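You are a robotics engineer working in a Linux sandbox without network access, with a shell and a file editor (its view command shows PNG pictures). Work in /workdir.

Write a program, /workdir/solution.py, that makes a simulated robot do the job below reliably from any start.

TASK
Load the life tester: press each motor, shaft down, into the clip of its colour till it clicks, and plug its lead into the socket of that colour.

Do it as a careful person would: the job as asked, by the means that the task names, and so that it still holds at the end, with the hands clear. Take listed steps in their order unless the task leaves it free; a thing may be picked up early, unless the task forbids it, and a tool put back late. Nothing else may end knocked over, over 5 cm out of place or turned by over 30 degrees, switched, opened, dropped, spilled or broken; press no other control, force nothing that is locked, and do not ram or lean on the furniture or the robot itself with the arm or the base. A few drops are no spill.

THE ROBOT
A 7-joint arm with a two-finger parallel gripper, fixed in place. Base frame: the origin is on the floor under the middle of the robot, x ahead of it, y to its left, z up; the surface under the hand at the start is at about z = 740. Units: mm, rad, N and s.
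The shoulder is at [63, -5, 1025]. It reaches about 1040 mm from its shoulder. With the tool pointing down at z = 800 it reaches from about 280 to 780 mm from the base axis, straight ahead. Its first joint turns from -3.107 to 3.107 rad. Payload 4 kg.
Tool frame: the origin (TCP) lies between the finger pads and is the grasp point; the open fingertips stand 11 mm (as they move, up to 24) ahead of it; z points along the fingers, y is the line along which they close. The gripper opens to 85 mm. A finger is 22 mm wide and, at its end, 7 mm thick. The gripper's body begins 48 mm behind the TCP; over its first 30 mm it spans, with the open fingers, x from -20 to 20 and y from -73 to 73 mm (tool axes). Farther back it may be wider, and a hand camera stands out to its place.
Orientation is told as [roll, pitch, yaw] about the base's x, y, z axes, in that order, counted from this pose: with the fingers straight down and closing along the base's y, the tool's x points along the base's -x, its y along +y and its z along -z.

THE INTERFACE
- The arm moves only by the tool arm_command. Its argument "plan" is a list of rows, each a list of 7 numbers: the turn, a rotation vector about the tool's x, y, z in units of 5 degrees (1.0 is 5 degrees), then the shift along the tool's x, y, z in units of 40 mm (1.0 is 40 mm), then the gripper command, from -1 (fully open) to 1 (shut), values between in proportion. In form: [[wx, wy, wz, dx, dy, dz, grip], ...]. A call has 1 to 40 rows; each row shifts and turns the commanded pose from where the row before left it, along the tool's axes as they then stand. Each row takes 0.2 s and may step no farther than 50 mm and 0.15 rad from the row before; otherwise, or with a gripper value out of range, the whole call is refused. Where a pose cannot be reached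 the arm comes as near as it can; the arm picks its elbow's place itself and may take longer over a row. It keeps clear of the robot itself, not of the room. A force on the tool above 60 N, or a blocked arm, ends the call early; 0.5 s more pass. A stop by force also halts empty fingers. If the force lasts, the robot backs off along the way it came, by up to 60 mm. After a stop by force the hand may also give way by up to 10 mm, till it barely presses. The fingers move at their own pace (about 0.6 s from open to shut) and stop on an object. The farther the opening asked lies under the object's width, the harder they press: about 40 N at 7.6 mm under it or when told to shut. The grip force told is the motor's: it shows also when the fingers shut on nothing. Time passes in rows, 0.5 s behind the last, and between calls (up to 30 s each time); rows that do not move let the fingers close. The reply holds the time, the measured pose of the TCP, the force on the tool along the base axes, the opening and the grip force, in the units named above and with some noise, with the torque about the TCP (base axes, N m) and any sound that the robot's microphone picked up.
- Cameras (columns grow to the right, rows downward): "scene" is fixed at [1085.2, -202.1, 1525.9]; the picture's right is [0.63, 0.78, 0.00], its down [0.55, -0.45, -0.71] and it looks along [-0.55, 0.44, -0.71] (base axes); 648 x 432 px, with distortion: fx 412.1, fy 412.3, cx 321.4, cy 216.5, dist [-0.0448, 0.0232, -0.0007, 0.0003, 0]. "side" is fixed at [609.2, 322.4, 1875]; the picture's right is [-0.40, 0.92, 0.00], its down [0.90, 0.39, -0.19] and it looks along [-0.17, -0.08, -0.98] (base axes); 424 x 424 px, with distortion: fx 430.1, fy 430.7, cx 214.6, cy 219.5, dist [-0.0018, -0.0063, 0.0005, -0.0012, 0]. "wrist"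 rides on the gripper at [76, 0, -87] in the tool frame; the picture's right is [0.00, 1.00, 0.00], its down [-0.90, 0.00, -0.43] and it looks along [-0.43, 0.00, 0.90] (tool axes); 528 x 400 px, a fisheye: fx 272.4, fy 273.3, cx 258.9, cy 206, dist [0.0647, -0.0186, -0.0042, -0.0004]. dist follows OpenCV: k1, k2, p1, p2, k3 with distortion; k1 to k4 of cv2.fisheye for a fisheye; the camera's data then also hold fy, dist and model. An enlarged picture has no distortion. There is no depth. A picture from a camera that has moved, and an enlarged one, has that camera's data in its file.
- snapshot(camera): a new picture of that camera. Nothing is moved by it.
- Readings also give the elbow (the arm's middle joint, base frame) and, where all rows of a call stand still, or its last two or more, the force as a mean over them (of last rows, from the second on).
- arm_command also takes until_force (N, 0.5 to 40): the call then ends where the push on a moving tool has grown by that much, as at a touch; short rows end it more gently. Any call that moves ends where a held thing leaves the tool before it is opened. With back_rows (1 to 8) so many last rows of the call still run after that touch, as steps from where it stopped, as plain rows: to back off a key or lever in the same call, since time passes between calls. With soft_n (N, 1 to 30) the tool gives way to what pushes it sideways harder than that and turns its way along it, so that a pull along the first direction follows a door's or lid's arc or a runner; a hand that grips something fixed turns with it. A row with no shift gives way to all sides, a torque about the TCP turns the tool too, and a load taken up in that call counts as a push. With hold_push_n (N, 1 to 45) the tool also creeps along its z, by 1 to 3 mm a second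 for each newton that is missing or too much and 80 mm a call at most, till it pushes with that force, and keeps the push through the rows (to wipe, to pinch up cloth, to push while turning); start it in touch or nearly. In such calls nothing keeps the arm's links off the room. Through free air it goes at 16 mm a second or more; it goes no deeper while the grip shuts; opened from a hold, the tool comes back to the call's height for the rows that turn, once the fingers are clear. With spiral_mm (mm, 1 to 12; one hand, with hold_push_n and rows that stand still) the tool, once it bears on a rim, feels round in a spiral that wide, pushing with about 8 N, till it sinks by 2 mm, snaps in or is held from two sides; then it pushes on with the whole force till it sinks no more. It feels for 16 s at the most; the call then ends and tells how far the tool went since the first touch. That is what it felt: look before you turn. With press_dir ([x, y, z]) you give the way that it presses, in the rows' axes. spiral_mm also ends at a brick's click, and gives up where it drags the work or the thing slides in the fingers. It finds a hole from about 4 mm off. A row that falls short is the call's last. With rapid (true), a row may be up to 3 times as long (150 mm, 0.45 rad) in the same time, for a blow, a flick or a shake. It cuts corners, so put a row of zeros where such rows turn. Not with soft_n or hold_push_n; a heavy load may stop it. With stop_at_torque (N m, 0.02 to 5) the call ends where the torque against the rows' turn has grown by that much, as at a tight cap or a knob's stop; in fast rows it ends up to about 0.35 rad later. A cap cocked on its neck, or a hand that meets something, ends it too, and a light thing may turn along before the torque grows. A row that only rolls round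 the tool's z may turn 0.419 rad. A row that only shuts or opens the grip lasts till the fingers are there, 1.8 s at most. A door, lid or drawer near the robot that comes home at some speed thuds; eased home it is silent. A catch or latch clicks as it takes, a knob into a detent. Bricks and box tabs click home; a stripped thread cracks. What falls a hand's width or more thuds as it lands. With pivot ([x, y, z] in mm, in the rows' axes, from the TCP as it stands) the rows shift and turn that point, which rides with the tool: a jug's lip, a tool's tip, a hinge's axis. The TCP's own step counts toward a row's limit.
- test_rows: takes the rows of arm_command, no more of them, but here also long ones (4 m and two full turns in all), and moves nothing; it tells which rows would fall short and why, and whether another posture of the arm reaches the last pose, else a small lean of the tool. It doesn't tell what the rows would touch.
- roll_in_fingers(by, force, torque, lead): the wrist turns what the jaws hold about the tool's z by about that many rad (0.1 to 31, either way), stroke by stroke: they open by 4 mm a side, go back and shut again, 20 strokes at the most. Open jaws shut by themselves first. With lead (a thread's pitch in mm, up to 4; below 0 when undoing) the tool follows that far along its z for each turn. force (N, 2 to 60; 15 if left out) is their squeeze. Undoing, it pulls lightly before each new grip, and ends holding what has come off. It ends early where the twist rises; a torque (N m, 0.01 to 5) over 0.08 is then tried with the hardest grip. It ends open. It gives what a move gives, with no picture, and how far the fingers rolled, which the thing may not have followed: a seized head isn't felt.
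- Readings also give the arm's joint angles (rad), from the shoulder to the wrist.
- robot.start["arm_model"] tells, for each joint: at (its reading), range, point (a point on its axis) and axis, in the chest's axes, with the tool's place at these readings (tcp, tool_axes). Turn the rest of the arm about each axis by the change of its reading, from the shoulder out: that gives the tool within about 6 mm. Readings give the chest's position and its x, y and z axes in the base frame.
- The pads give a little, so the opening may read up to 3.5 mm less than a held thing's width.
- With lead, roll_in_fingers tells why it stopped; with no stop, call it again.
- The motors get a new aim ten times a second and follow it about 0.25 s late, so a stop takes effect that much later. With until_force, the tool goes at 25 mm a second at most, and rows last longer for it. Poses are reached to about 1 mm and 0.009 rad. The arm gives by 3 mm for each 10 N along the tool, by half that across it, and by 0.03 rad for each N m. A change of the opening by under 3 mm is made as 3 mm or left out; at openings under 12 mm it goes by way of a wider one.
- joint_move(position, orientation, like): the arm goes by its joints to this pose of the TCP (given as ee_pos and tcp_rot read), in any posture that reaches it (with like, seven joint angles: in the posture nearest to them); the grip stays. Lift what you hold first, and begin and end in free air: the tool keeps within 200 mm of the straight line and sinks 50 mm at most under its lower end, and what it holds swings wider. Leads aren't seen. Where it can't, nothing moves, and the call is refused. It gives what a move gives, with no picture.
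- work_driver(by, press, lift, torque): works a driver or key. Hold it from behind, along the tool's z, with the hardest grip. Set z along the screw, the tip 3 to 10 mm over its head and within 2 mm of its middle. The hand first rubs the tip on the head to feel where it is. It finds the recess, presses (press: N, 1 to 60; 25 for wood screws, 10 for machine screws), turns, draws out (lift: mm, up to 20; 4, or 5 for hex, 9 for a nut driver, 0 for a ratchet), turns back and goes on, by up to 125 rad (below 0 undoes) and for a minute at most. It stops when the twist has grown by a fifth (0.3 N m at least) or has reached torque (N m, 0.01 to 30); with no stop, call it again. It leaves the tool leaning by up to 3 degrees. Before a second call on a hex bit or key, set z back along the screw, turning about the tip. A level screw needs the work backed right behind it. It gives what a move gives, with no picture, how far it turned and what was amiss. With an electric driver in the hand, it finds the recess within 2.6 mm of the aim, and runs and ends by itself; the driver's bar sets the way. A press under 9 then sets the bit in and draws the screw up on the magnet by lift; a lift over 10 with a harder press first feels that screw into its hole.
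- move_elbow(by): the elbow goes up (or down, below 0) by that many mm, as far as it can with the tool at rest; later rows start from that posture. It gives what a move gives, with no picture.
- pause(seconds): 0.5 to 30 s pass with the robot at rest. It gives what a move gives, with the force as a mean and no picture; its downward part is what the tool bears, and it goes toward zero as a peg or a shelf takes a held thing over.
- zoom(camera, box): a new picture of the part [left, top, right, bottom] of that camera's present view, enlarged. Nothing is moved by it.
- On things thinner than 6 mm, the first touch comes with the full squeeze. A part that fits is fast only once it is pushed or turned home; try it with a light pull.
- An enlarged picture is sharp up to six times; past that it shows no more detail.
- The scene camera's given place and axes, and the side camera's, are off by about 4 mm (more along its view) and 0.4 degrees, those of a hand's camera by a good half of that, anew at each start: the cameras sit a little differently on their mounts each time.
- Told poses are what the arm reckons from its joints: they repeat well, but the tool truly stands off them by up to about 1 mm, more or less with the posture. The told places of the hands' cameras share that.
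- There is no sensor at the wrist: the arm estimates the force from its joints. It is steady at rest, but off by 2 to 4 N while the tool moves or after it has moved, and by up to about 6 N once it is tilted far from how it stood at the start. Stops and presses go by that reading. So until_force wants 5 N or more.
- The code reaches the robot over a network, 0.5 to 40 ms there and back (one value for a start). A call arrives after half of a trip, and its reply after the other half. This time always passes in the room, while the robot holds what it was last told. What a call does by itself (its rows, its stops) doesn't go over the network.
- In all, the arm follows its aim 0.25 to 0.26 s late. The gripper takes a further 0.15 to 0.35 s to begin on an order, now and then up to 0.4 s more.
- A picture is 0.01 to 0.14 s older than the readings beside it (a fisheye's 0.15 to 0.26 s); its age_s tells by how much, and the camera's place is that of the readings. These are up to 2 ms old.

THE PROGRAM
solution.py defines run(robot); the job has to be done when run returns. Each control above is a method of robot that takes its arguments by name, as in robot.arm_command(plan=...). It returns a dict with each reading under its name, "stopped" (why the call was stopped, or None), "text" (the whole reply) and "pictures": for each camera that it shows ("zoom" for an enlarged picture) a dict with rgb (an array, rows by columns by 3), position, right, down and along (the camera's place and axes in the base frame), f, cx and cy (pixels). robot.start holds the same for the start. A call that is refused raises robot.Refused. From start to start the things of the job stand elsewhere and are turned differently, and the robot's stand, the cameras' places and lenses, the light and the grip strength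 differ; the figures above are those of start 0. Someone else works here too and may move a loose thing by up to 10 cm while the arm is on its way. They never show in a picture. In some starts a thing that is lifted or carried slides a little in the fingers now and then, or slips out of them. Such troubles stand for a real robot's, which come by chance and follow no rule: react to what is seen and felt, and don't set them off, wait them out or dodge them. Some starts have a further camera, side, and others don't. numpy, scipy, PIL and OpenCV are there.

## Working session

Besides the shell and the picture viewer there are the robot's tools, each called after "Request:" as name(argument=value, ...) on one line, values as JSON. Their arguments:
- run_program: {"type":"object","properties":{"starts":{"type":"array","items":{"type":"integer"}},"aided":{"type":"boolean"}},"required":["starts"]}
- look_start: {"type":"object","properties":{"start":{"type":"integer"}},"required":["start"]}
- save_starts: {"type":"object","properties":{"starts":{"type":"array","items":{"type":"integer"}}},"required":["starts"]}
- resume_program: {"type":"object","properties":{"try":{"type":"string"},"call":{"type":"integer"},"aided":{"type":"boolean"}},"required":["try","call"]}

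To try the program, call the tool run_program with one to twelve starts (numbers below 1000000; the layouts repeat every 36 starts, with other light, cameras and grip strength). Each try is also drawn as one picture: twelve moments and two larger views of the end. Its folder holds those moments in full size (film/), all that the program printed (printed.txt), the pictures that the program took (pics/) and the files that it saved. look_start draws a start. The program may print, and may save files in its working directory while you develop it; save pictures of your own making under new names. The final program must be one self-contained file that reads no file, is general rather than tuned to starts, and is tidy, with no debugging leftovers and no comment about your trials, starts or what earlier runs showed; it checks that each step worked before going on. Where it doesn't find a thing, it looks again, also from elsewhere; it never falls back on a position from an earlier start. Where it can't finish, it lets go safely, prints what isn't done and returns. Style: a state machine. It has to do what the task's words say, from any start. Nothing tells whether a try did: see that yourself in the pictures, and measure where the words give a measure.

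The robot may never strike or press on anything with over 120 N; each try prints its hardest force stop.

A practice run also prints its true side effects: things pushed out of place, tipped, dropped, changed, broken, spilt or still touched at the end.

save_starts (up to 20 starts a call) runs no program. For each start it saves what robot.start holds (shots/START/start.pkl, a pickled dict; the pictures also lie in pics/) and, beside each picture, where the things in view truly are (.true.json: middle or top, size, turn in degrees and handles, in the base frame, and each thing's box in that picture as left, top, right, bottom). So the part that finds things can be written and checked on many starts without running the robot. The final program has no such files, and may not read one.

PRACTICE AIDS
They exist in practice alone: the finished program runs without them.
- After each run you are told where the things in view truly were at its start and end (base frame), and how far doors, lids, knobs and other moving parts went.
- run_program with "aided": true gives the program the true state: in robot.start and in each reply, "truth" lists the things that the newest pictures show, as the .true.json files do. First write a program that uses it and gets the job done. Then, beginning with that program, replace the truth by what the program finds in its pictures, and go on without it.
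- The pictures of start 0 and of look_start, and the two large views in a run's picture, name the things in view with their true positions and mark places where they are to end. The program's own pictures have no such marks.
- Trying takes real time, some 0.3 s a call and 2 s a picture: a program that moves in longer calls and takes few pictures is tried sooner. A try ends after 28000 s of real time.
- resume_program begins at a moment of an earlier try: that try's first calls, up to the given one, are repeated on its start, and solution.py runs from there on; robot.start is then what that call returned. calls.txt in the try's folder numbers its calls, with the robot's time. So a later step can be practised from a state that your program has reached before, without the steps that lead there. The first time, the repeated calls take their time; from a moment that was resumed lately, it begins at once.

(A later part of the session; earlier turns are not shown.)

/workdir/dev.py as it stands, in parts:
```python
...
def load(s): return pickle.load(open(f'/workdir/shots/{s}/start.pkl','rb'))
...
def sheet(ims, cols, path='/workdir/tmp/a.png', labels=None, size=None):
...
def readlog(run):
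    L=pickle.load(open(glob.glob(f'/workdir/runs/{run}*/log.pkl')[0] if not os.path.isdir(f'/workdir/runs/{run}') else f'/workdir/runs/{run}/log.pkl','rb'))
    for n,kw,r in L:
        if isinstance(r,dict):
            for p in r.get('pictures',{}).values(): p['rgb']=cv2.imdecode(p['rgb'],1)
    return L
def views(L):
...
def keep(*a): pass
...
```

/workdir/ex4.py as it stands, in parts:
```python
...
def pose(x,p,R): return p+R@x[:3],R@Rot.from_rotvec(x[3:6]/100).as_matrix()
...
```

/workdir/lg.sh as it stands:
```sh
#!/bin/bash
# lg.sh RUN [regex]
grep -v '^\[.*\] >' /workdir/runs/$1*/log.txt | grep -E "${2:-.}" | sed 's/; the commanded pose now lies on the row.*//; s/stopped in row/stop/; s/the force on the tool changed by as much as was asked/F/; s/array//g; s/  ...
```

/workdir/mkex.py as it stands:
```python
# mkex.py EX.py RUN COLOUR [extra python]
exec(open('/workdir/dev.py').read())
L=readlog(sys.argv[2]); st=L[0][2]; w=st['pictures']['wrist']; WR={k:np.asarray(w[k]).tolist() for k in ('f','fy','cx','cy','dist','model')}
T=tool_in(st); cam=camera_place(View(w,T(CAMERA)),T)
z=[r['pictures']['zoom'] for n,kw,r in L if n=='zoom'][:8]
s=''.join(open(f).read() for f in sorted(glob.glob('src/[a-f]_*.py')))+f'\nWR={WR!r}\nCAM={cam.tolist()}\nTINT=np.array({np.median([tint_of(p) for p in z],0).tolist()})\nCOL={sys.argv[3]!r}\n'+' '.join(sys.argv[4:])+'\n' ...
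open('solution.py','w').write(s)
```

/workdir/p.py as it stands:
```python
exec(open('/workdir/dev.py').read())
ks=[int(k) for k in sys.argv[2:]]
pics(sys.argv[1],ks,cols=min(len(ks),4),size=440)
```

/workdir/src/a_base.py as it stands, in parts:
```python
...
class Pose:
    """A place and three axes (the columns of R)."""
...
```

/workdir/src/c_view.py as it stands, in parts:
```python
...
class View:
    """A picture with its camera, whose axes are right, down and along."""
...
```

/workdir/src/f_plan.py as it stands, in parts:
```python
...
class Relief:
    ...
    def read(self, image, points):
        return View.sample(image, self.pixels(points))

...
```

View /workdir/tmp/a.png

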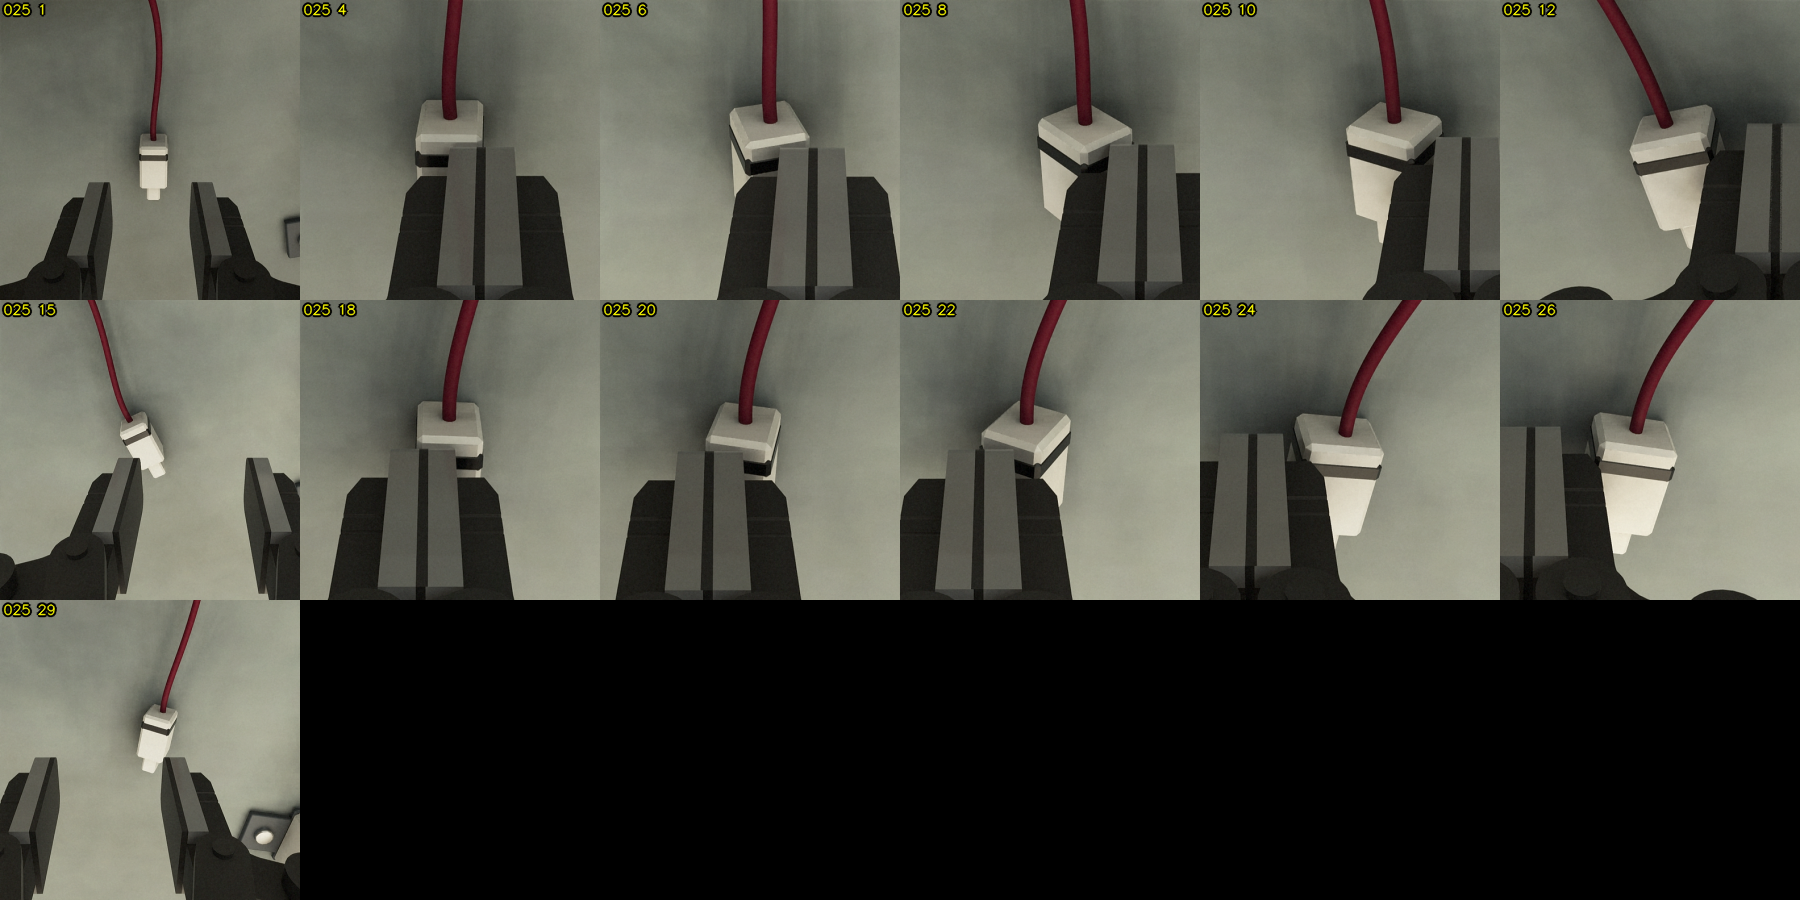

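```bash
cd /workdir; ./lg.sh 024_start10 . 140 | awk -F'[][]' '$2>=570 && $2<=603'; for s in 0 10 2 3; do echo start $s; ./lg.sh 024_start$s/../024_start$s 'insert|  ?push|entered' 120 2>/dev/null | awk '/insert/{p=1;n=0} p&&/push/{n++; if(n==2){print; p=0}}' ; done
```

```text
[570] down [-0.4 -0.7 -0.8] [0.5 -0.2 -0.4]
[571] width 15.2
[575] in_fingers [11.6 7.9] [9.2 6. ] [6.3 0.1 -16.3] -0.27
[575] reach -4.0
[575] insert socket [0.8 0. 0. ] 0.82
[575] can [5.4] [10.7]
[578] ! stop 8: F
[578] entered [1.5 -0.1 0.5] [-1.1 -1.4 1.6]
[579] entered [2.7 0.1 0.8] [-6.5 -6.7 0.1]
[580] push [577.7 337.7 791.3] [-25.6 -22.8 5.4] False
[584] ! stop 2: the arm was blocked (hand on something outside) (=)
[584] push [578.6 338.4 790.8] [-5.1 -2.9 3.2] False
[584] eased [578.6 338.4 790.8] [-5.1 -2.9 3.2] False
[584] entered [7.2 -0.1 -1.8] [-5.1 -2.9 3.2]
[586] in_fingers [9.3 4.7] [15.6 9.2] [-1.3 -0.1 0.5] 0.1
[586] reach -0.3
[586] insert socket [0.5 0.1 -0.1] 0.82
[586] can [4.5] [7.7]
[589] ! stop 8: F
[589] entered [2. -0.5 0.2] [-2.4 -1.5 -1.5]
[590] ! stop 3: it sank and bears again, or is held from two sides (=)
[590] entered [2.7 -0.1 0.1] [-6.4 -5.9 -1.3]
[590] entered [2.7 -0.1 0.1] [-6.4 -5.9 -1.3]
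[603] truth [([570.0, 343.0, 752.0], 136.0)] Counter({'click': 0})
[603] SETBACK green no click 24.9
start 0
[109] push [673.9 171.4 788.5] [-2.4 -0.4 1.6] True
[186] push [616.1 202.8 780.7] [-3.8 -2.8 3.1] True
[309] push [585.7 258.4 787.9] [-2.9 -1.5 2.9] True
[410] push [540.7 302.7 787.8] [-23.2 -20.9 10.8] True
[570] push [491.8 341.5 772.9] [-27.3 -30.2 3.3] False
start 10
[273] push [663.3 247.5 789. ] [-26.3 -20.1 8.9] True
[418] push [621.8 293.5 789.4] [-25.3 -18.5 6. ] True
[584] push [578.6 338.4 790.8] [-5.1 -2.9 3.2] False
[643] push [572. 418.7 853.9] [-5. -6.4 29.1] True
[689] push [519.8 368.5 783. ] [-4. -2.4 0.5] True
[797] push [488.3 424.7 790.8] [-22.7 -20.9 9. ] True
start 2
[107] push [347.6 566.7 787.8] [-20.8 -24.9 4.9] True
[218] push [377.2 510.7 781.9] [-0.9 -1.8 2.4] True
[355] push [432.9 476.4 788.4] [-20.7 -21.6 8.1] True
[622] push [509.8 377.9 781.9] [-0.4 -2.1 -0.7] True
[708] push [566. 346.6 787.2] [-23.1 -19.9 9.4] True
start 3
[83] push [545. -255.1 788. ] [-30.1 5.4 7.6] True
[373] push [541.1 -131.5 788.5] [-5.9 1. 0.9] True
[620] push [527.7 -6.2 782.6] [-2.9 0.6 1.2] True
[757] push [543.6 55. 788.9] [-22.6 -0.1 9.6] True
[898] push [545.1 -68.7 788.3] [-4.4 0. 0.8] True
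```

```bash
cd /workdir && ./lg.sh 024_start10 . 140 | awk -F'[][]' '($2>=207 && $2<=222) || ($2>=473 && $2<=504) || ($2>=696 && $2<=707)'; python p.py 024_start10 210 217 575 586 595 844 847 857
```

```text
[207] plug orange (([-167.1, 2.8, -64.3]), -0.99, 0.01) 0.88
[207] plan orange 6 0.6 [27. -5. 3.2 3.1 0. 0. ] turn -2.1 lean 0.0
[210] hover [-0. -0.5 0.3] 746.6 pitch 0.0 roll -0.0 0.72
[212] down [0.1 -1.1 -0.3] [-1.2 1.5 2. ]
[213] width 14.7
[217] in_fingers [7. 4.5] [9.8 6. ] [5.1 -0.3 4.2] 0.59
[217] reach 4.6
[221] SETBACK orange dropped 26.8
[473] motor green [287.8 590.8 752.3] (([294.1, 599.9, 752.8]), 0.7)
[473] lead side -0.63 -1.0
[473] plan green 5 1.0 [38. 19. 6. 0. 0. -0.4] turn 0.0 lean 0.13
[476] hover [-0.1 -0.3 1. ] 753.8 pitch -0.08 roll -0.0 0.52
[478] down [0.2 0.2 -0.1] [0. 2.1 -1.1]
[479] width 24.4
[480] ! stop 2: the held thing left the tool (=)
[483] SETBACK green dropped 38.1
[487] motor green [286. 590. 752.3] (([308.2, 603.2, 752.4]), 0.65)
[487] lead side -0.67 -1.0
[487] plan green 5 0.7 [38. 19. 6. 0. 0. -0.4] turn 0.0 lean 0.45
[490] hover [0.3 -1.1 1.5] 753.9 pitch -0.06 roll -0.0 0.54
[492] down [0.7 -0.4 -0.1] [-1.2 0.2 0.1]
[493] width 24.4
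[496] REFUSED joint_move it found no way there; nothing moved
[501] ! stop 2: F
[504] SETBACK green moved again 38.5
[696] motor red [436.2 454.1 752.3] (([424.5, 453.9, 752.9]), 0.69)
[696] lead side 0.35 1.0
[696] plan red 5 0.0 [38. 16. 8.8 0. 0. 0.7] turn 0.0 lean 2.29
[699] hover [-0. 0.7 -0.1] 752.8 pitch -0.0 roll 0.0 0.76
[701] down [0. -0.5 0.1] [0.5 -0.5 -1.6]
[702] width 24.9
[703] ! stop 1: the held thing left the tool (=)
[706] SETBACK red dropped 38.1
```

View /workdir/tmp/a.png

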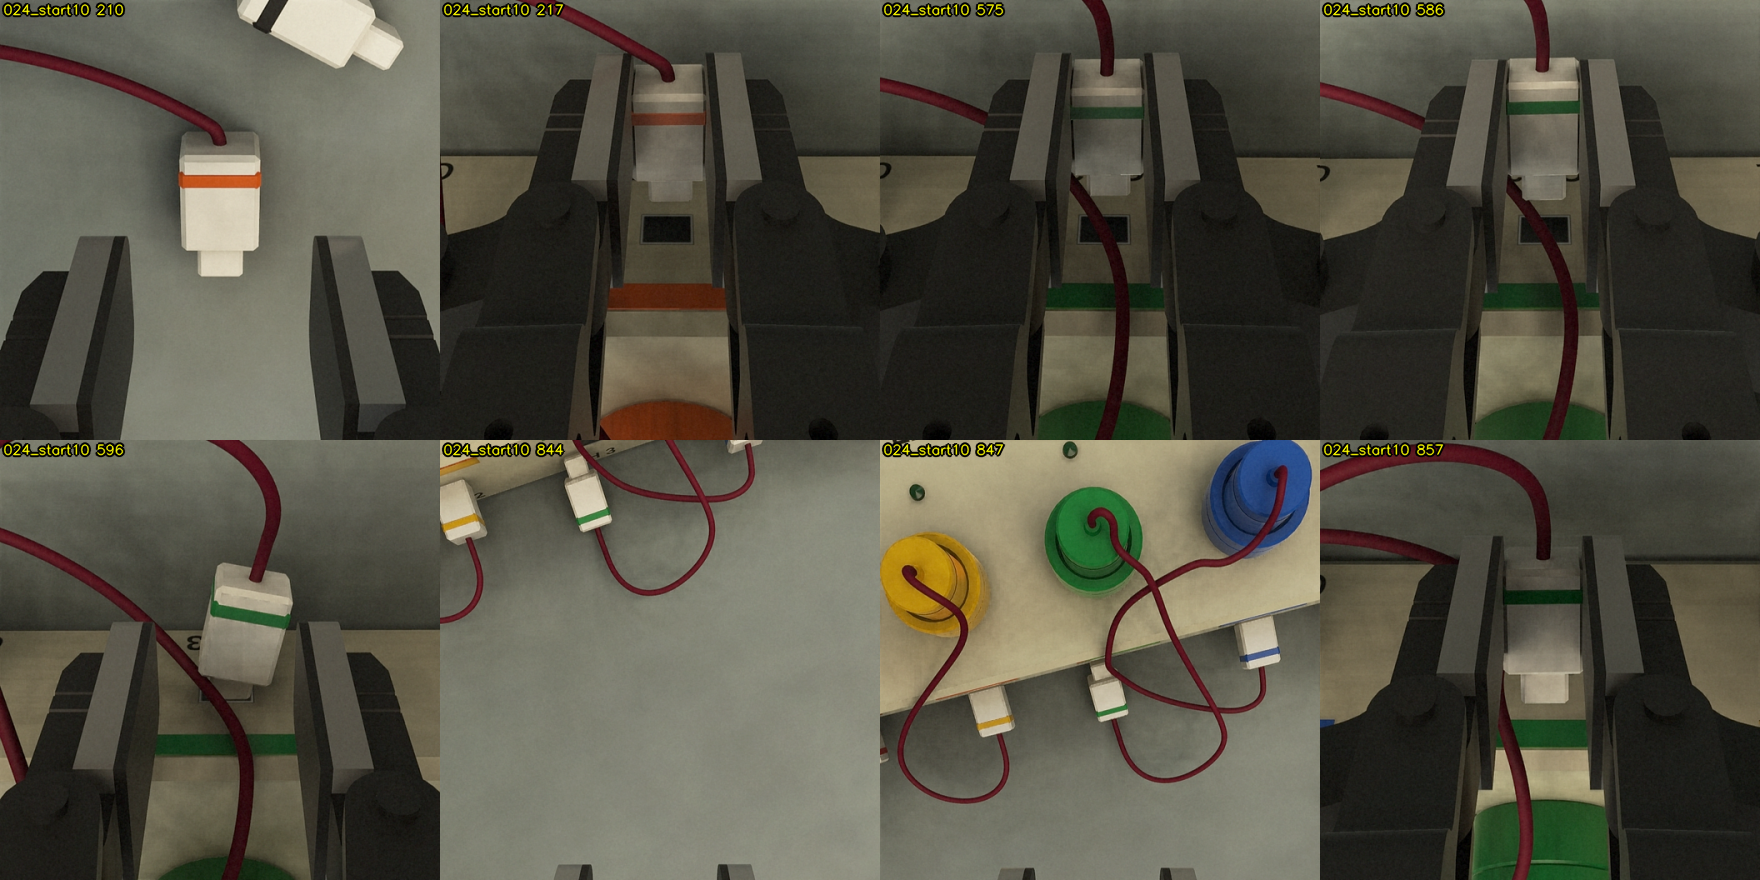

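```bash
cd /workdir && ./lg.sh 024_start2 . 120 | awk -F'[][]' '($2>=27 && $2<=33) || ($2>=464 && $2<=492) || ($2>=315 && $2<=323)'; ./lg.sh 024_start3 . 120 | awk -F'[][]' '($2>=333 && $2<=341) || ($2>=711 && $2<=719) || ($2>=152 && $2<=160)'; python - <<'EOF'
exec(open('dev.py').read())
ims=[];labs=[]
for run,ks in (('024_start2',(30,464,467,478,492,519)),('024_start3',(336,714,155)),('024_start0',(581,587,894))):
    L=readlog(run)
    for k in ks: ims.append((255*(L[k][2]['pictures']['zoom']['rgb']/255)**.8).astype(np.uint8)); labs.append(f'{run} {k}')
sheet(ims,6,labels=labs,size=320)
EOF
```

```text
[27] motor red [161. 615.6 752.3] (([155.7, 604.7, 752.6]), 0.7)
[27] lead side 1.0 1.0
[27] plan red 5 1.9 [32. 16. 8.8 0. 0. 0.7] turn 0.0 lean -2.82
[28] REFUSED joint_move it found no way there; nothing moved
[30] REFUSED joint_move it found no way there; nothing moved
[31] REFUSED joint_move it found no way there; nothing moved
[32] SETBACK red missed 32.0
[315] plug green (([-126.5, 34.6, -61.2]), -1.21, 0.77) 0.8
[315] plan green 6 1.5 [27. -5. 3.2 3.1 0. 0. ] turn -1.9 lean 0.0
[318] hover [0.2 -1.4 0.3] 748.6 pitch -0.0 roll -0.48 0.66
[320] down [0.3 -0.4 -0.4] [0.5 0.4 -1.5]
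[321] width 15.6
[322] SETBACK green missed 27.2
[464] plug blue (([-107.4, -17.7, -62.6]), -0.81, 1.52) 0.9
[464] plan blue 6 1.2 [27. -5. 3.2 3.1 0. 0. ] turn 4.0 lean 0.0
[467] hover [-6.3 6.6 1. ] 755.2 pitch -0.39 roll 1.56 0.74
[475] plug blue (([-98.2, -17.9, -61.7]), -0.83, -1.44) 0.71
[475] plan blue 6 1.7 [27. -5. 3.2 3.1 0. 0. ] turn 4.0 lean 0.0
[478] hover [0.7 -0.4 0.1] 748.2 pitch 0.0 roll 1.3 0.58
[486] plug blue None 0
[489] plug blue None 0
[492] plug blue (([-74.8, -8.1, -60.9]), -0.53, -0.34) 0.4
[152] plug orange (([-159.6, 24.5, -60.8]), -0.94, 1.05) 0.83
[152] plan orange 6 0.7 [27. -5. 3.2 3.1 0. 0. ] turn -2.2 lean 0.0
[155] hover [-0.4 -1.6 -0.6] 748.0 pitch 0.0 roll -0.25 0.75
[157] down [0.1 -0.2 0.3] [-2.9 1.5 -2.4]
[158] width 15.5
[159] SETBACK orange missed 27.6
[333] plug blue (([-163.9, 1.6, -64.3]), -0.27, 0.08) 0.93
[333] plan blue 6 0.9 [27. -5. 3.2 3.1 0. 0. ] turn -2.9 lean 0.0
[336] hover [-0.1 0.8 0.7] 746.9 pitch 0.06 roll 0.09 0.73
[338] down [-0.5 -0. -0.2] [-1.8 0.5 -0.8]
[339] width 15.5
[340] SETBACK blue missed 27.2
[711] plug red (([-100.8, 45.6, -62.9]), -1.6, 0.16) 0.89
[711] plan red 6 1.2 [27. -5. 3.2 3.1 0. 0. ] turn -1.5 lean 0.0
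[714] hover [-0.4 -0.6 1.5] 749.0 pitch 0.0 roll -0.4 0.79
[716] down [-1.1 -0.6 0.1] [0.5 -0.4 -1.1]
[717] width 15.5
[718] SETBACK red missed 27.2Traceback (most recent call last):
  File "<stdin>", line 5, in <module>
TypeError: string indices must be integers, not 'str'
```

View /workdir/tmp/a.png

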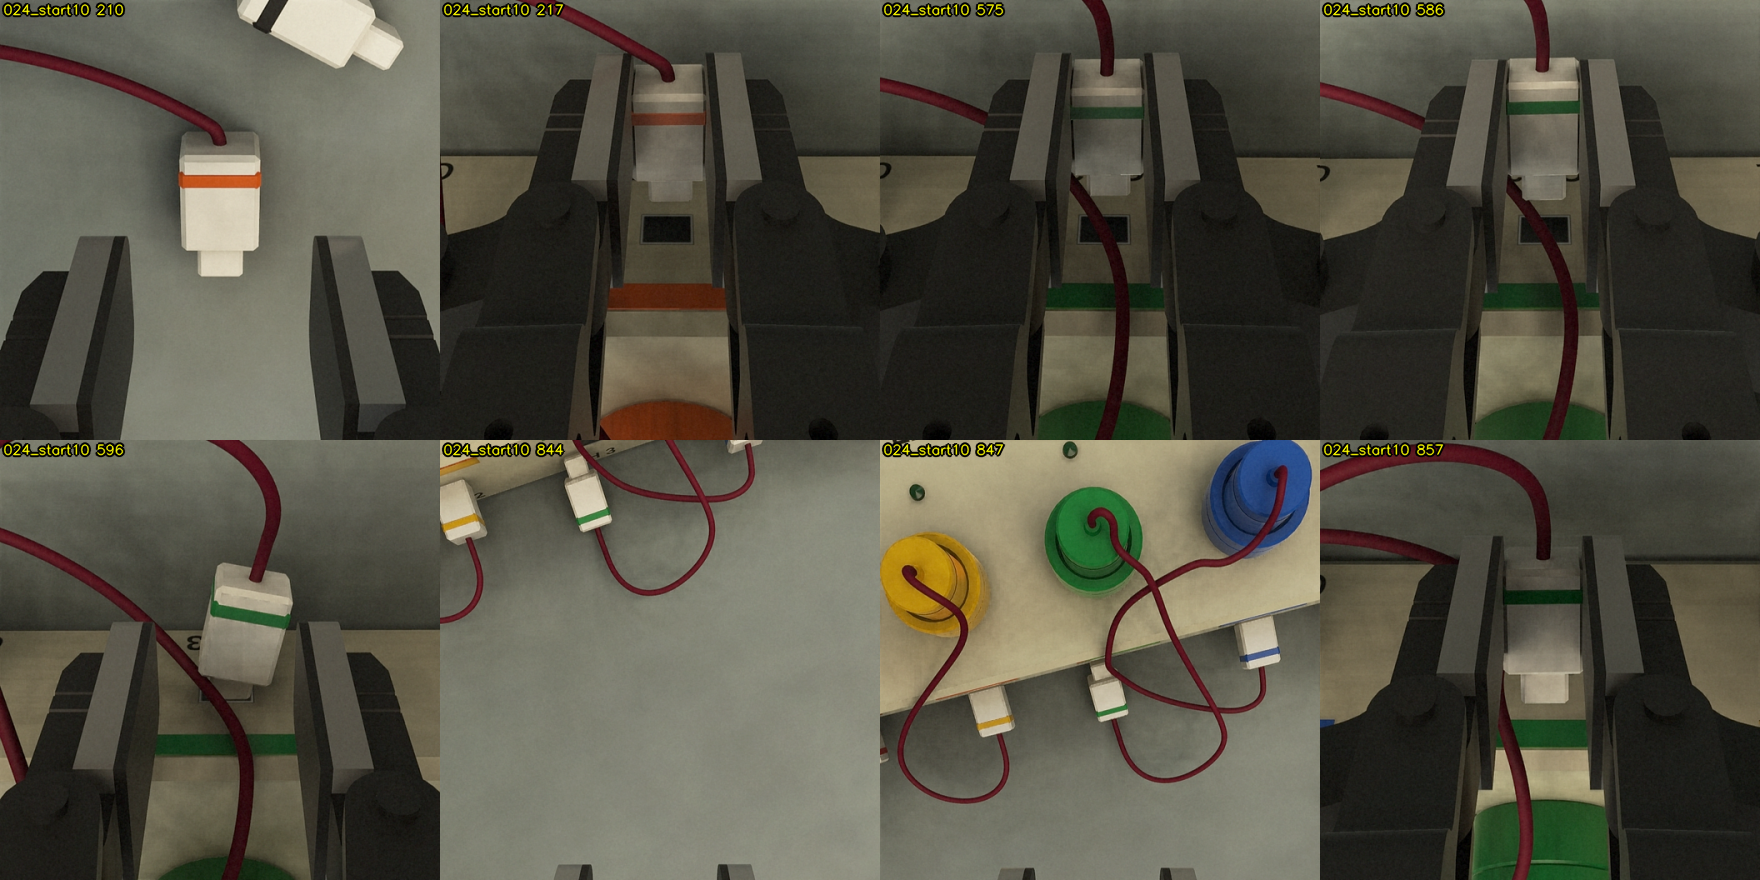

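```bash
cd /workdir && cat > pp.py <<'EOF'
# pp.py SIZE RUN:k,k,k RUN:k ...
exec(open('/workdir/dev.py').read())
ims=[];labs=[]; size=int(sys.argv[1])
for a in sys.argv[2:]:
    run,ks=a.split(':'); L=readlog(run)
    for k in map(int,ks.split(',')):
        while k<len(L) and L[k][0]!='zoom': k+=1
        if k<len(L): ims.append((255*(L[k][2]['pictures']['zoom']['rgb']/255)**.8).astype(np.uint8)); labs.append(f'{run} {k}')
sheet(ims,min(len(ims),1500//size),labels=labs,size=size)
EOF
python pp.py 360 024_start2:464,467,478,492,519 024_start0:581,587,894
```

```text
(no output)
```

View /workdir/tmp/a.png

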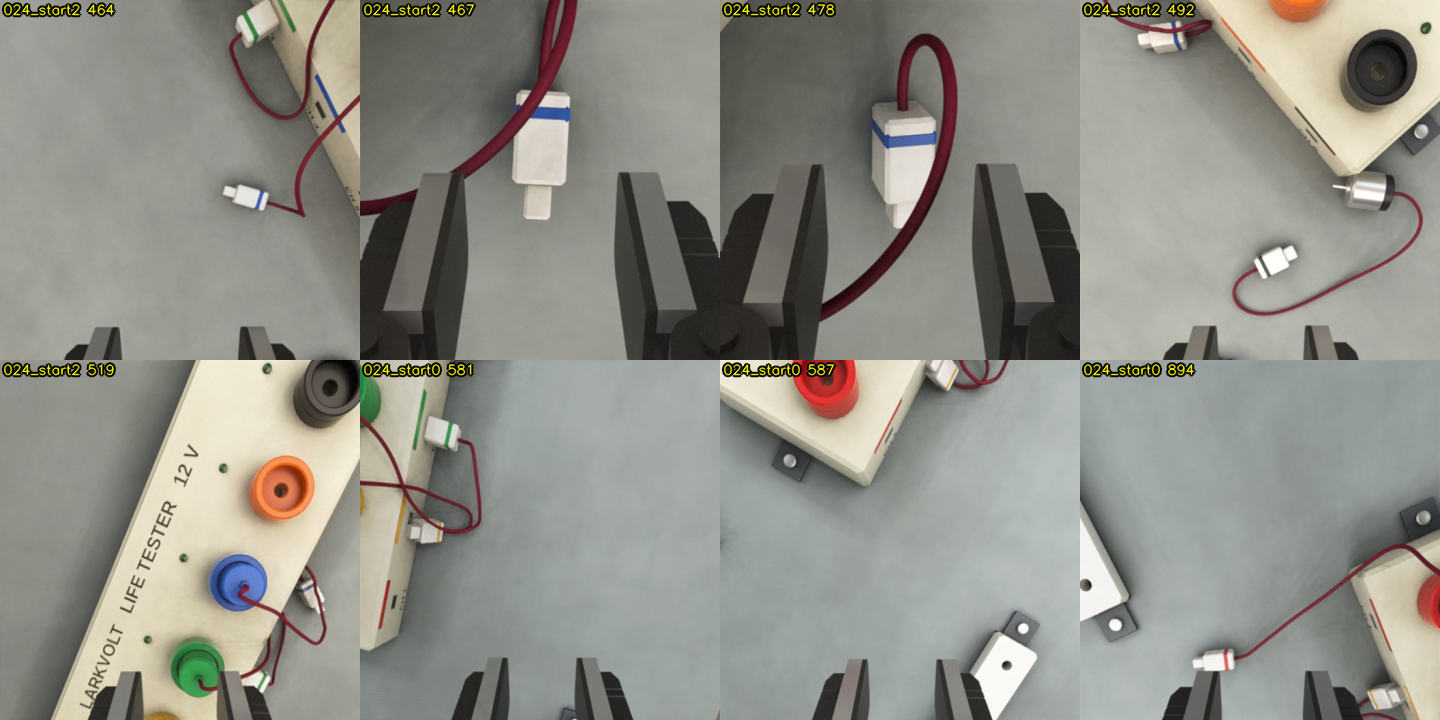

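```bash
cd /workdir && cat src/c_view.py; for s in 0 10 2 3; do echo start $s; ./lg.sh 024_start$s 'plan [a-z]* 6' 120 | awk '{print $1,$3,$(NF-2)}' | tr '\n' ';' | cut -c1-400; echo; done
```

```text
# ---------------------------------------------------------------- pictures

def tint_of(picture):
    """The colour cast of a picture that mostly shows the grey bench."""
    rgb = np.asarray(picture["rgb"], float).reshape(-1, 3)
    pale = rgb[(rgb.min(1) > 0.7 * rgb.max(1)) & (rgb.max(1) > 50)]
    colour = np.median(pale, 0) if len(pale) else np.ones(3)
    return colour / colour.mean()


class View:
    """A picture with its camera, whose axes are right, down and along."""

    def __init__(self, picture, place=None, tool=None, width=OPEN, tint=1.0):
        self.rgb = np.float32(np.asarray(picture["rgb"]) / 255 / tint).clip(0, 1)
        axes = np.array([picture[k] for k in ("right", "down", "along")]).T
        self.pose = Pose(picture["position"] if place is None else place, axes)
        self.focal = np.array([picture["f"], picture.get("fy", picture["f"])])
        self.centre = np.array([picture["cx"], picture["cy"]])
        self.model, self.dist = picture.get("model"), picture.get("dist")
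        self.size = np.array(self.rgb.shape[1::-1])
        self.tool, self.width, self.maps = tool, width, {}

    def _stretch(self, r):
        terms = self.dist if self.model == "fisheye" else self.dist[:2] if self.model else ()
        return 1 + sum(k * r ** (2 * i + 2) for i, k in enumerate(terms))

    def project(self, points):
        c = self.pose.local(points)
        off = np.hypot(c[..., :1], c[..., 1:2]) + 1e-9
        angle = np.minimum(np.arctan2(off, c[..., 2:]), 1.4 if self.model == "fisheye" else 1.0)
        r = angle if self.model == "fisheye" else np.tan(angle)
        return c[..., :2] / off * r * self._stretch(r) * self.focal + self.centre

    def rays(self, pixels):
        xy = (np.asarray(pixels, float) - self.centre) / self.focal
        r = seen = np.linalg.norm(xy, axis=-1, keepdims=True) + 1e-9
        for _ in range(6):
            r = seen / self._stretch(r)
        angle = r if self.model == "fisheye" else np.arctan(r)
        return np.concatenate([xy / seen * np.sin(angle), np.cos(angle)], -1) @ self.pose.R.T

    def at_height(self, pixels, z):
        d = self.rays(pixels)
        return self.pose.p + d * (z - self.pose.p[2]) / np.minimum(d[..., 2:], -0.05)

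    def scale(self, point):
        """Pixels to the millimetre at that point."""
        return self.focal[0] / np.linalg.norm(point - self.pose.p)

    @staticmethod
    def sample(image, pixels):
        """The image at a table of pixels."""
        return cv2.remap(image, pixels.astype(np.float32), None, cv2.INTER_LINEAR, borderMode=cv2.BORDER_REPLICATE)

    def shows(self, points):
        """Which points are in the picture and not behind the hand."""
        pixels = self.project(points)
        inside = ((pixels > 3) & (pixels < self.size - 4)).all(-1)
        return inside & (self.sample(self.hand_mask, pixels.reshape(len(pixels), -1, 2)).reshape(inside.shape) == 0)

    def mask_of(self, parts):
        mask = np.zeros(self.size[::-1], np.uint8)
        for corners in parts:
            cv2.fillConvexPoly(mask, cv2.convexHull(self.project(corners).round().astype(np.int32)), 1)
        return mask

    @cached_property
    def hand_mask(self):
        boxes = hand_boxes(self.width)[:9] if self.tool else []
        return self.mask_of(self.tool(block(*(box + [-0.5, 0.5]))) for box in boxes)

    @cached_property
    def smooth(self):
        return cv2.GaussianBlur(self.rgb, (0, 0), 0.7)

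    @cached_property
    def lab(self):
        return cv2.cvtColor(self.smooth, cv2.COLOR_RGB2Lab)

    @cached_property
    def hsv(self):
        return cv2.split(cv2.cvtColor(self.smooth, cv2.COLOR_RGB2HSV))

    @cached_property
    def grey(self):
        """The brightness of the pale ground."""
        _, saturation, value = self.hsv
        pale = (saturation < 0.3) & (self.hand_mask == 0)
        return float(np.median(value[pale])) if pale.any() else 0.5

    def paint(self, name):
        """How much each pixel looks like that paint, from 0 to 1."""
        if name not in self.maps:
            hue, saturation, value = self.hsv
            if name in HUES or name == "lead":
                middle, below, above, pale = HUES.get(name, LEAD_HUE)
                off = (hue - middle + 180) % 360 - 180
                like = ramp(off / np.where(off < 0, -below, above), 1.4, 0.6)
                like *= ramp(saturation, pale, pale + 0.28) * ramp(value, 0.05, 0.12)
            elif name == "black":
                like = ramp(value / self.grey, 0.75, 0.25) * ramp(saturation * value, 0.13, 0.06)
            else:
                like = ramp(value - self.grey, 0.08, 0.22) * ramp(saturation, 0.3, 0.15)
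            self.maps[name] = like.astype(np.float32)
        return self.maps[name]

    def disc(self, size, z=BENCH):
        """A round brush of that many mm."""
        pixels = 2 * int(size * self.scale(self.at_height(self.size / 2, z)) / 2) + 1
        return cv2.getStructuringElement(cv2.MORPH_ELLIPSE, (pixels, pixels))

    def blobs(self, mask, z, least, most):
        """Middles and pixels of the mask's patches whose areas at that height lie between these."""
        count, labels, stats, middles = cv2.connectedComponentsWithStats(np.uint8((mask > 0) & (self.hand_mask == 0)))
        places = self.at_height(middles, z)
        areas = stats[:, 4] * (np.linalg.norm(places - self.pose.p, axis=1) / self.focal[0]) ** 2
        return [(places[k], np.argwhere(labels == k)[:, ::-1]) for k in range(1, count) if least < areas[k] < most]


def contrast(view, pixels_a, pixels_b, a, b):
    """How well pairs of pixels look like a border between the paints a and b (a row for each border)."""
    score = np.zeros(pixels_a.shape[:2], np.float32)
    for name in {*a, *b} - {"air", "metal"}:
        image = view.paint(name)
        sign = (a == name) * 1 - (b == name)
        score += sign[:, None] * (view.sample(image, pixels_a) - view.sample(image, pixels_b))
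    plain = np.isin(a, ("air", "metal")) & np.isin(b, ("air", "metal"))
    if plain.any():
        step = np.linalg.norm(view.sample(view.lab, pixels_a[plain]) - view.sample(view.lab, pixels_b[plain]), axis=2)
        score[plain] = np.minimum(step / 25, 0.6)
    return np.clip(score, -1, 1)


def seen_outline(view, shape, pose):
    """The shape's outline as far as this view shows it."""
    outline = shape.outline(pose.local(view.pose.p))
    keep = view.shows(pose(outline[0])) if len(outline[0]) else []
    return [part[keep] for part in outline]


def slide(view, shape, pose, shifts, gap=1.0):
    """The best of these shifts of a pose, and how well the outline matches there, from 0 to 1."""
    points, across, a, b = seen_outline(view, shape, pose)
    if len(points) < 20:
        return pose, 0.0
    sides = (view.project(pose(points + side * across)[:, None] + shifts) for side in (gap, -gap))
    scores = contrast(view, *sides, a, b).mean(0)
    return Pose(pose.p + shifts[scores.argmax()], pose.R), float(scores.max())


def find_edges(view, shape, pose, reach):
    """For points of the outline: the nearest fitting edge in the picture, and the way across it."""
    points, across, a, b = seen_outline(view, shape, pose)
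    if not len(points):
        return points, np.zeros((0, 2)), np.zeros((0, 2)), np.zeros(0, bool)
    pixels = view.project(pose(points))
    normals = unit(view.project(pose(points + 0.2 * across)) - pixels)
    scale = view.scale(pose.p)
    span, gap = max(reach * scale, 1.5), max(0.6 * scale, 2.0)
    steps = np.arange(-span - 1.5, span + 1.6, 0.5)
    line, normal = pixels[:, None] + normals[:, None] * steps[:, None], normals[:, None]
    step = np.linalg.norm(view.sample(view.lab, line + normal) - view.sample(view.lab, line - normal), axis=2)
    step *= ramp(contrast(view, line + gap * normal, line - gap * normal, a, b), -0.1, 0.3)
    peak = (step * np.exp(-0.5 * (steps / span) ** 2))[:, 3:-3].argmax(1) + 3
    near = peak[:, None] + np.arange(-3, 4)
    strength = np.take_along_axis(step, near, 1)
    weights = np.maximum(strength - 0.5 * strength.max(1, keepdims=True), 1e-9)
    offset = (weights * steps[near]).sum(1) / weights.sum(1)
    return points, pixels + normals * offset[:, None], normals, strength[:, 3] > 2.5


def fit(views, shape, pose, doubt, reaches):
    """Moves a pose, doubtful by so much along and about its axes, onto the pictures' edges.

    Also gives the share of the outline that lies on an edge in the end.
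    """
    doubt, x, share = np.array(doubt, float), np.zeros(6), 0.0
    for reach in reaches:
        seen = [(view, *find_edges(view, shape, pose.nudged(x * doubt), reach)) for view in views]
        found = np.concatenate([part[-1] for part in seen])
        if found.sum() < 10:
            return pose, 0.0
        scale = np.concatenate([np.full(len(points), view.scale(pose.p)) for view, points, *_ in seen])

        def misses(y):
            at = pose.nudged(y * doubt)
            return np.concatenate([((view.project(at(points)) - edges) * normals).sum(1)
                                   for view, points, edges, normals, _ in seen])

        miss, move = misses(x), np.zeros(6)
        slopes = np.stack([(misses(x + 0.01 * e) - miss) / 0.01 for e in np.eye(6)], 1)
        for _ in range(8):
            weights = 0.3 * found / (1 + ((miss + slopes @ move) / np.maximum(0.5, reach * scale / 3)) ** 2)
            move = -np.linalg.solve(slopes.T @ (slopes * weights[:, None]) + np.eye(6), slopes.T @ (miss * weights) + x)
        x = x + move
        share = np.mean(found & (np.abs(misses(x)) < np.maximum(1.0, 0.3 * scale)))
    return pose.nudged(x * doubt), float(share)

start 0
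[73] black -3.0;[84] black -3.2;[95] black -2.7;[161] orange -2.8;[295] blue -2.8;[396] green -3.5;[484] yellow -3.5;[495] yellow -3.5;[506] yellow -3.3;[532] yellow -3.0;[675] red -1.8;[686] red 4.3;[697] red 4.3;[723] red 3.5;[831] red 3.3;[842] red 3.4;[853] red 3.4;[960] red 3.2;[971] red 3.3;

start 10
[91] black -2.9;[102] black -3.3;[113] black -3.2;[139] black -3.2;[150] black -3.3;[207] orange -2.1;[225] orange -2.0;[258] orange 0.1;[403] blue -3.6;[554] green -2.7;[565] green -2.8;[654] yellow 2.8;[665] yellow 2.8;[756] red -1.7;[782] red 2.3;[807] black -3.2;[833] black -3.2;[847] green -0.0;[871] green -0.0;[882] green -0.0;[890] black -3.3;[901] black -3.4;[930] green -0.0;[941] green -0

start 2
[82] red 2.6;[93] red 2.2;[182] yellow 2.8;[193] yellow 3.0;[315] green -1.9;[341] green 3.5;[464] blue 4.0;[475] blue 4.0;[598] orange -2.1;[694] black -4.3;

start 3
[69] black -4.2;[152] orange -2.2;[178] orange -2.7;[189] orange -2.8;[200] orange -2.7;[322] blue -2.8;[333] blue -2.9;[359] blue -3.1;[484] green -3.9;[495] green -3.9;[506] green -3.7;[532] green -3.7;[585] yellow 2.8;[596] yellow 3.0;[689] red 4.1;[700] red 4.3;[711] red -1.5;[737] red 3.6;[766] orange -2.8;[777] orange -2.8;[788] orange -2.8;[799] green 2.5;[810] green 2.6;[851] orange -2.9;[
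```

```bash
cd /workdir && cat > mkdata.py <<'EOF'
# collects plug looks / hovers / in-hand pictures with truth into tmp/plugdata.pkl
exec(open('/workdir/dev.py').read())
import re as _re
out=[]
for run in sys.argv[1:]:
    L=readlog(run); V={v.k:v for v in views(L)}; K={k[0]:k for k in pickle.load(open(f'runs/{run}/keep.pkl','rb')) if k[1]=='held'} if os.path.exists(f'runs/{run}/keep.pkl') else {}
    col=None; isplug=False
    for line in open(f'runs/{run}/log.txt'):
        m=_re.match(r'\[(\d+)\] (plug|motor|hover|in_fingers|seen) (\S+)',line)
        if not m: continue
        k=int(m[1]); kind=m[2]
        if kind in('plug','motor','seen'): col=m[3]; isplug=kind!='motor'
        if kind=='motor' or not isplug or k not in V: continue
        v=V[k]; t=[t for t in (v.truth or []) if t['name'].startswith(col+'-')]
        v.rgb8=(v.rgb*255).round().astype(np.uint8); d=dict(v.__dict__); d.pop('rgb'); d['pose']=(v.pose.p,v.pose.R); d['tool']=(v.tool.p,v.tool.R); d.pop('truth')
        out.append(dict(run=run,k=k,kind=kind,col=col,view=d,truth=t[0] if t else None,held=K.get(k,(0,0,None))[2],line=line.strip()))
pickle.dump(out,open('tmp/plugdata.pkl','wb')); print(Counter(o['kind'] for o in out))
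print([o['truth'] for o in out if o['truth']][0])
EOF
cat >> dev.py <<'EOF'
def plugdata():
    D=pickle.load(open('/workdir/tmp/plugdata.pkl','rb'))
    for o in D:
        def mk(d=o['view']):
            v=View.__new__(View); v.__dict__.update(d); v.rgb=np.float32(d['rgb8']/255); v.pose=Pose(*d['pose']); v.tool=Pose(*d['tool']); v.maps={}; return v
        o['mk']=mk
    return D
EOF
python mkdata.py 024_start0 024_start10 024_start2 024_start3; python pp.py 370 024_start2:486,489,510,714 024_start10:255,868,874,933
```

```text
Counter({'plug': 250, 'hover': 101, 'in_fingers': 24, 'seen': 18})
{'name': 'orange-banded plug', 'centre': [553.0, 116.0, 746.0], 'size': [15.0, 12.0, 29.0], 'yaw': -62.0, 'tilt': 90, 'foot_top_z': [740.0, 752.0]}
```

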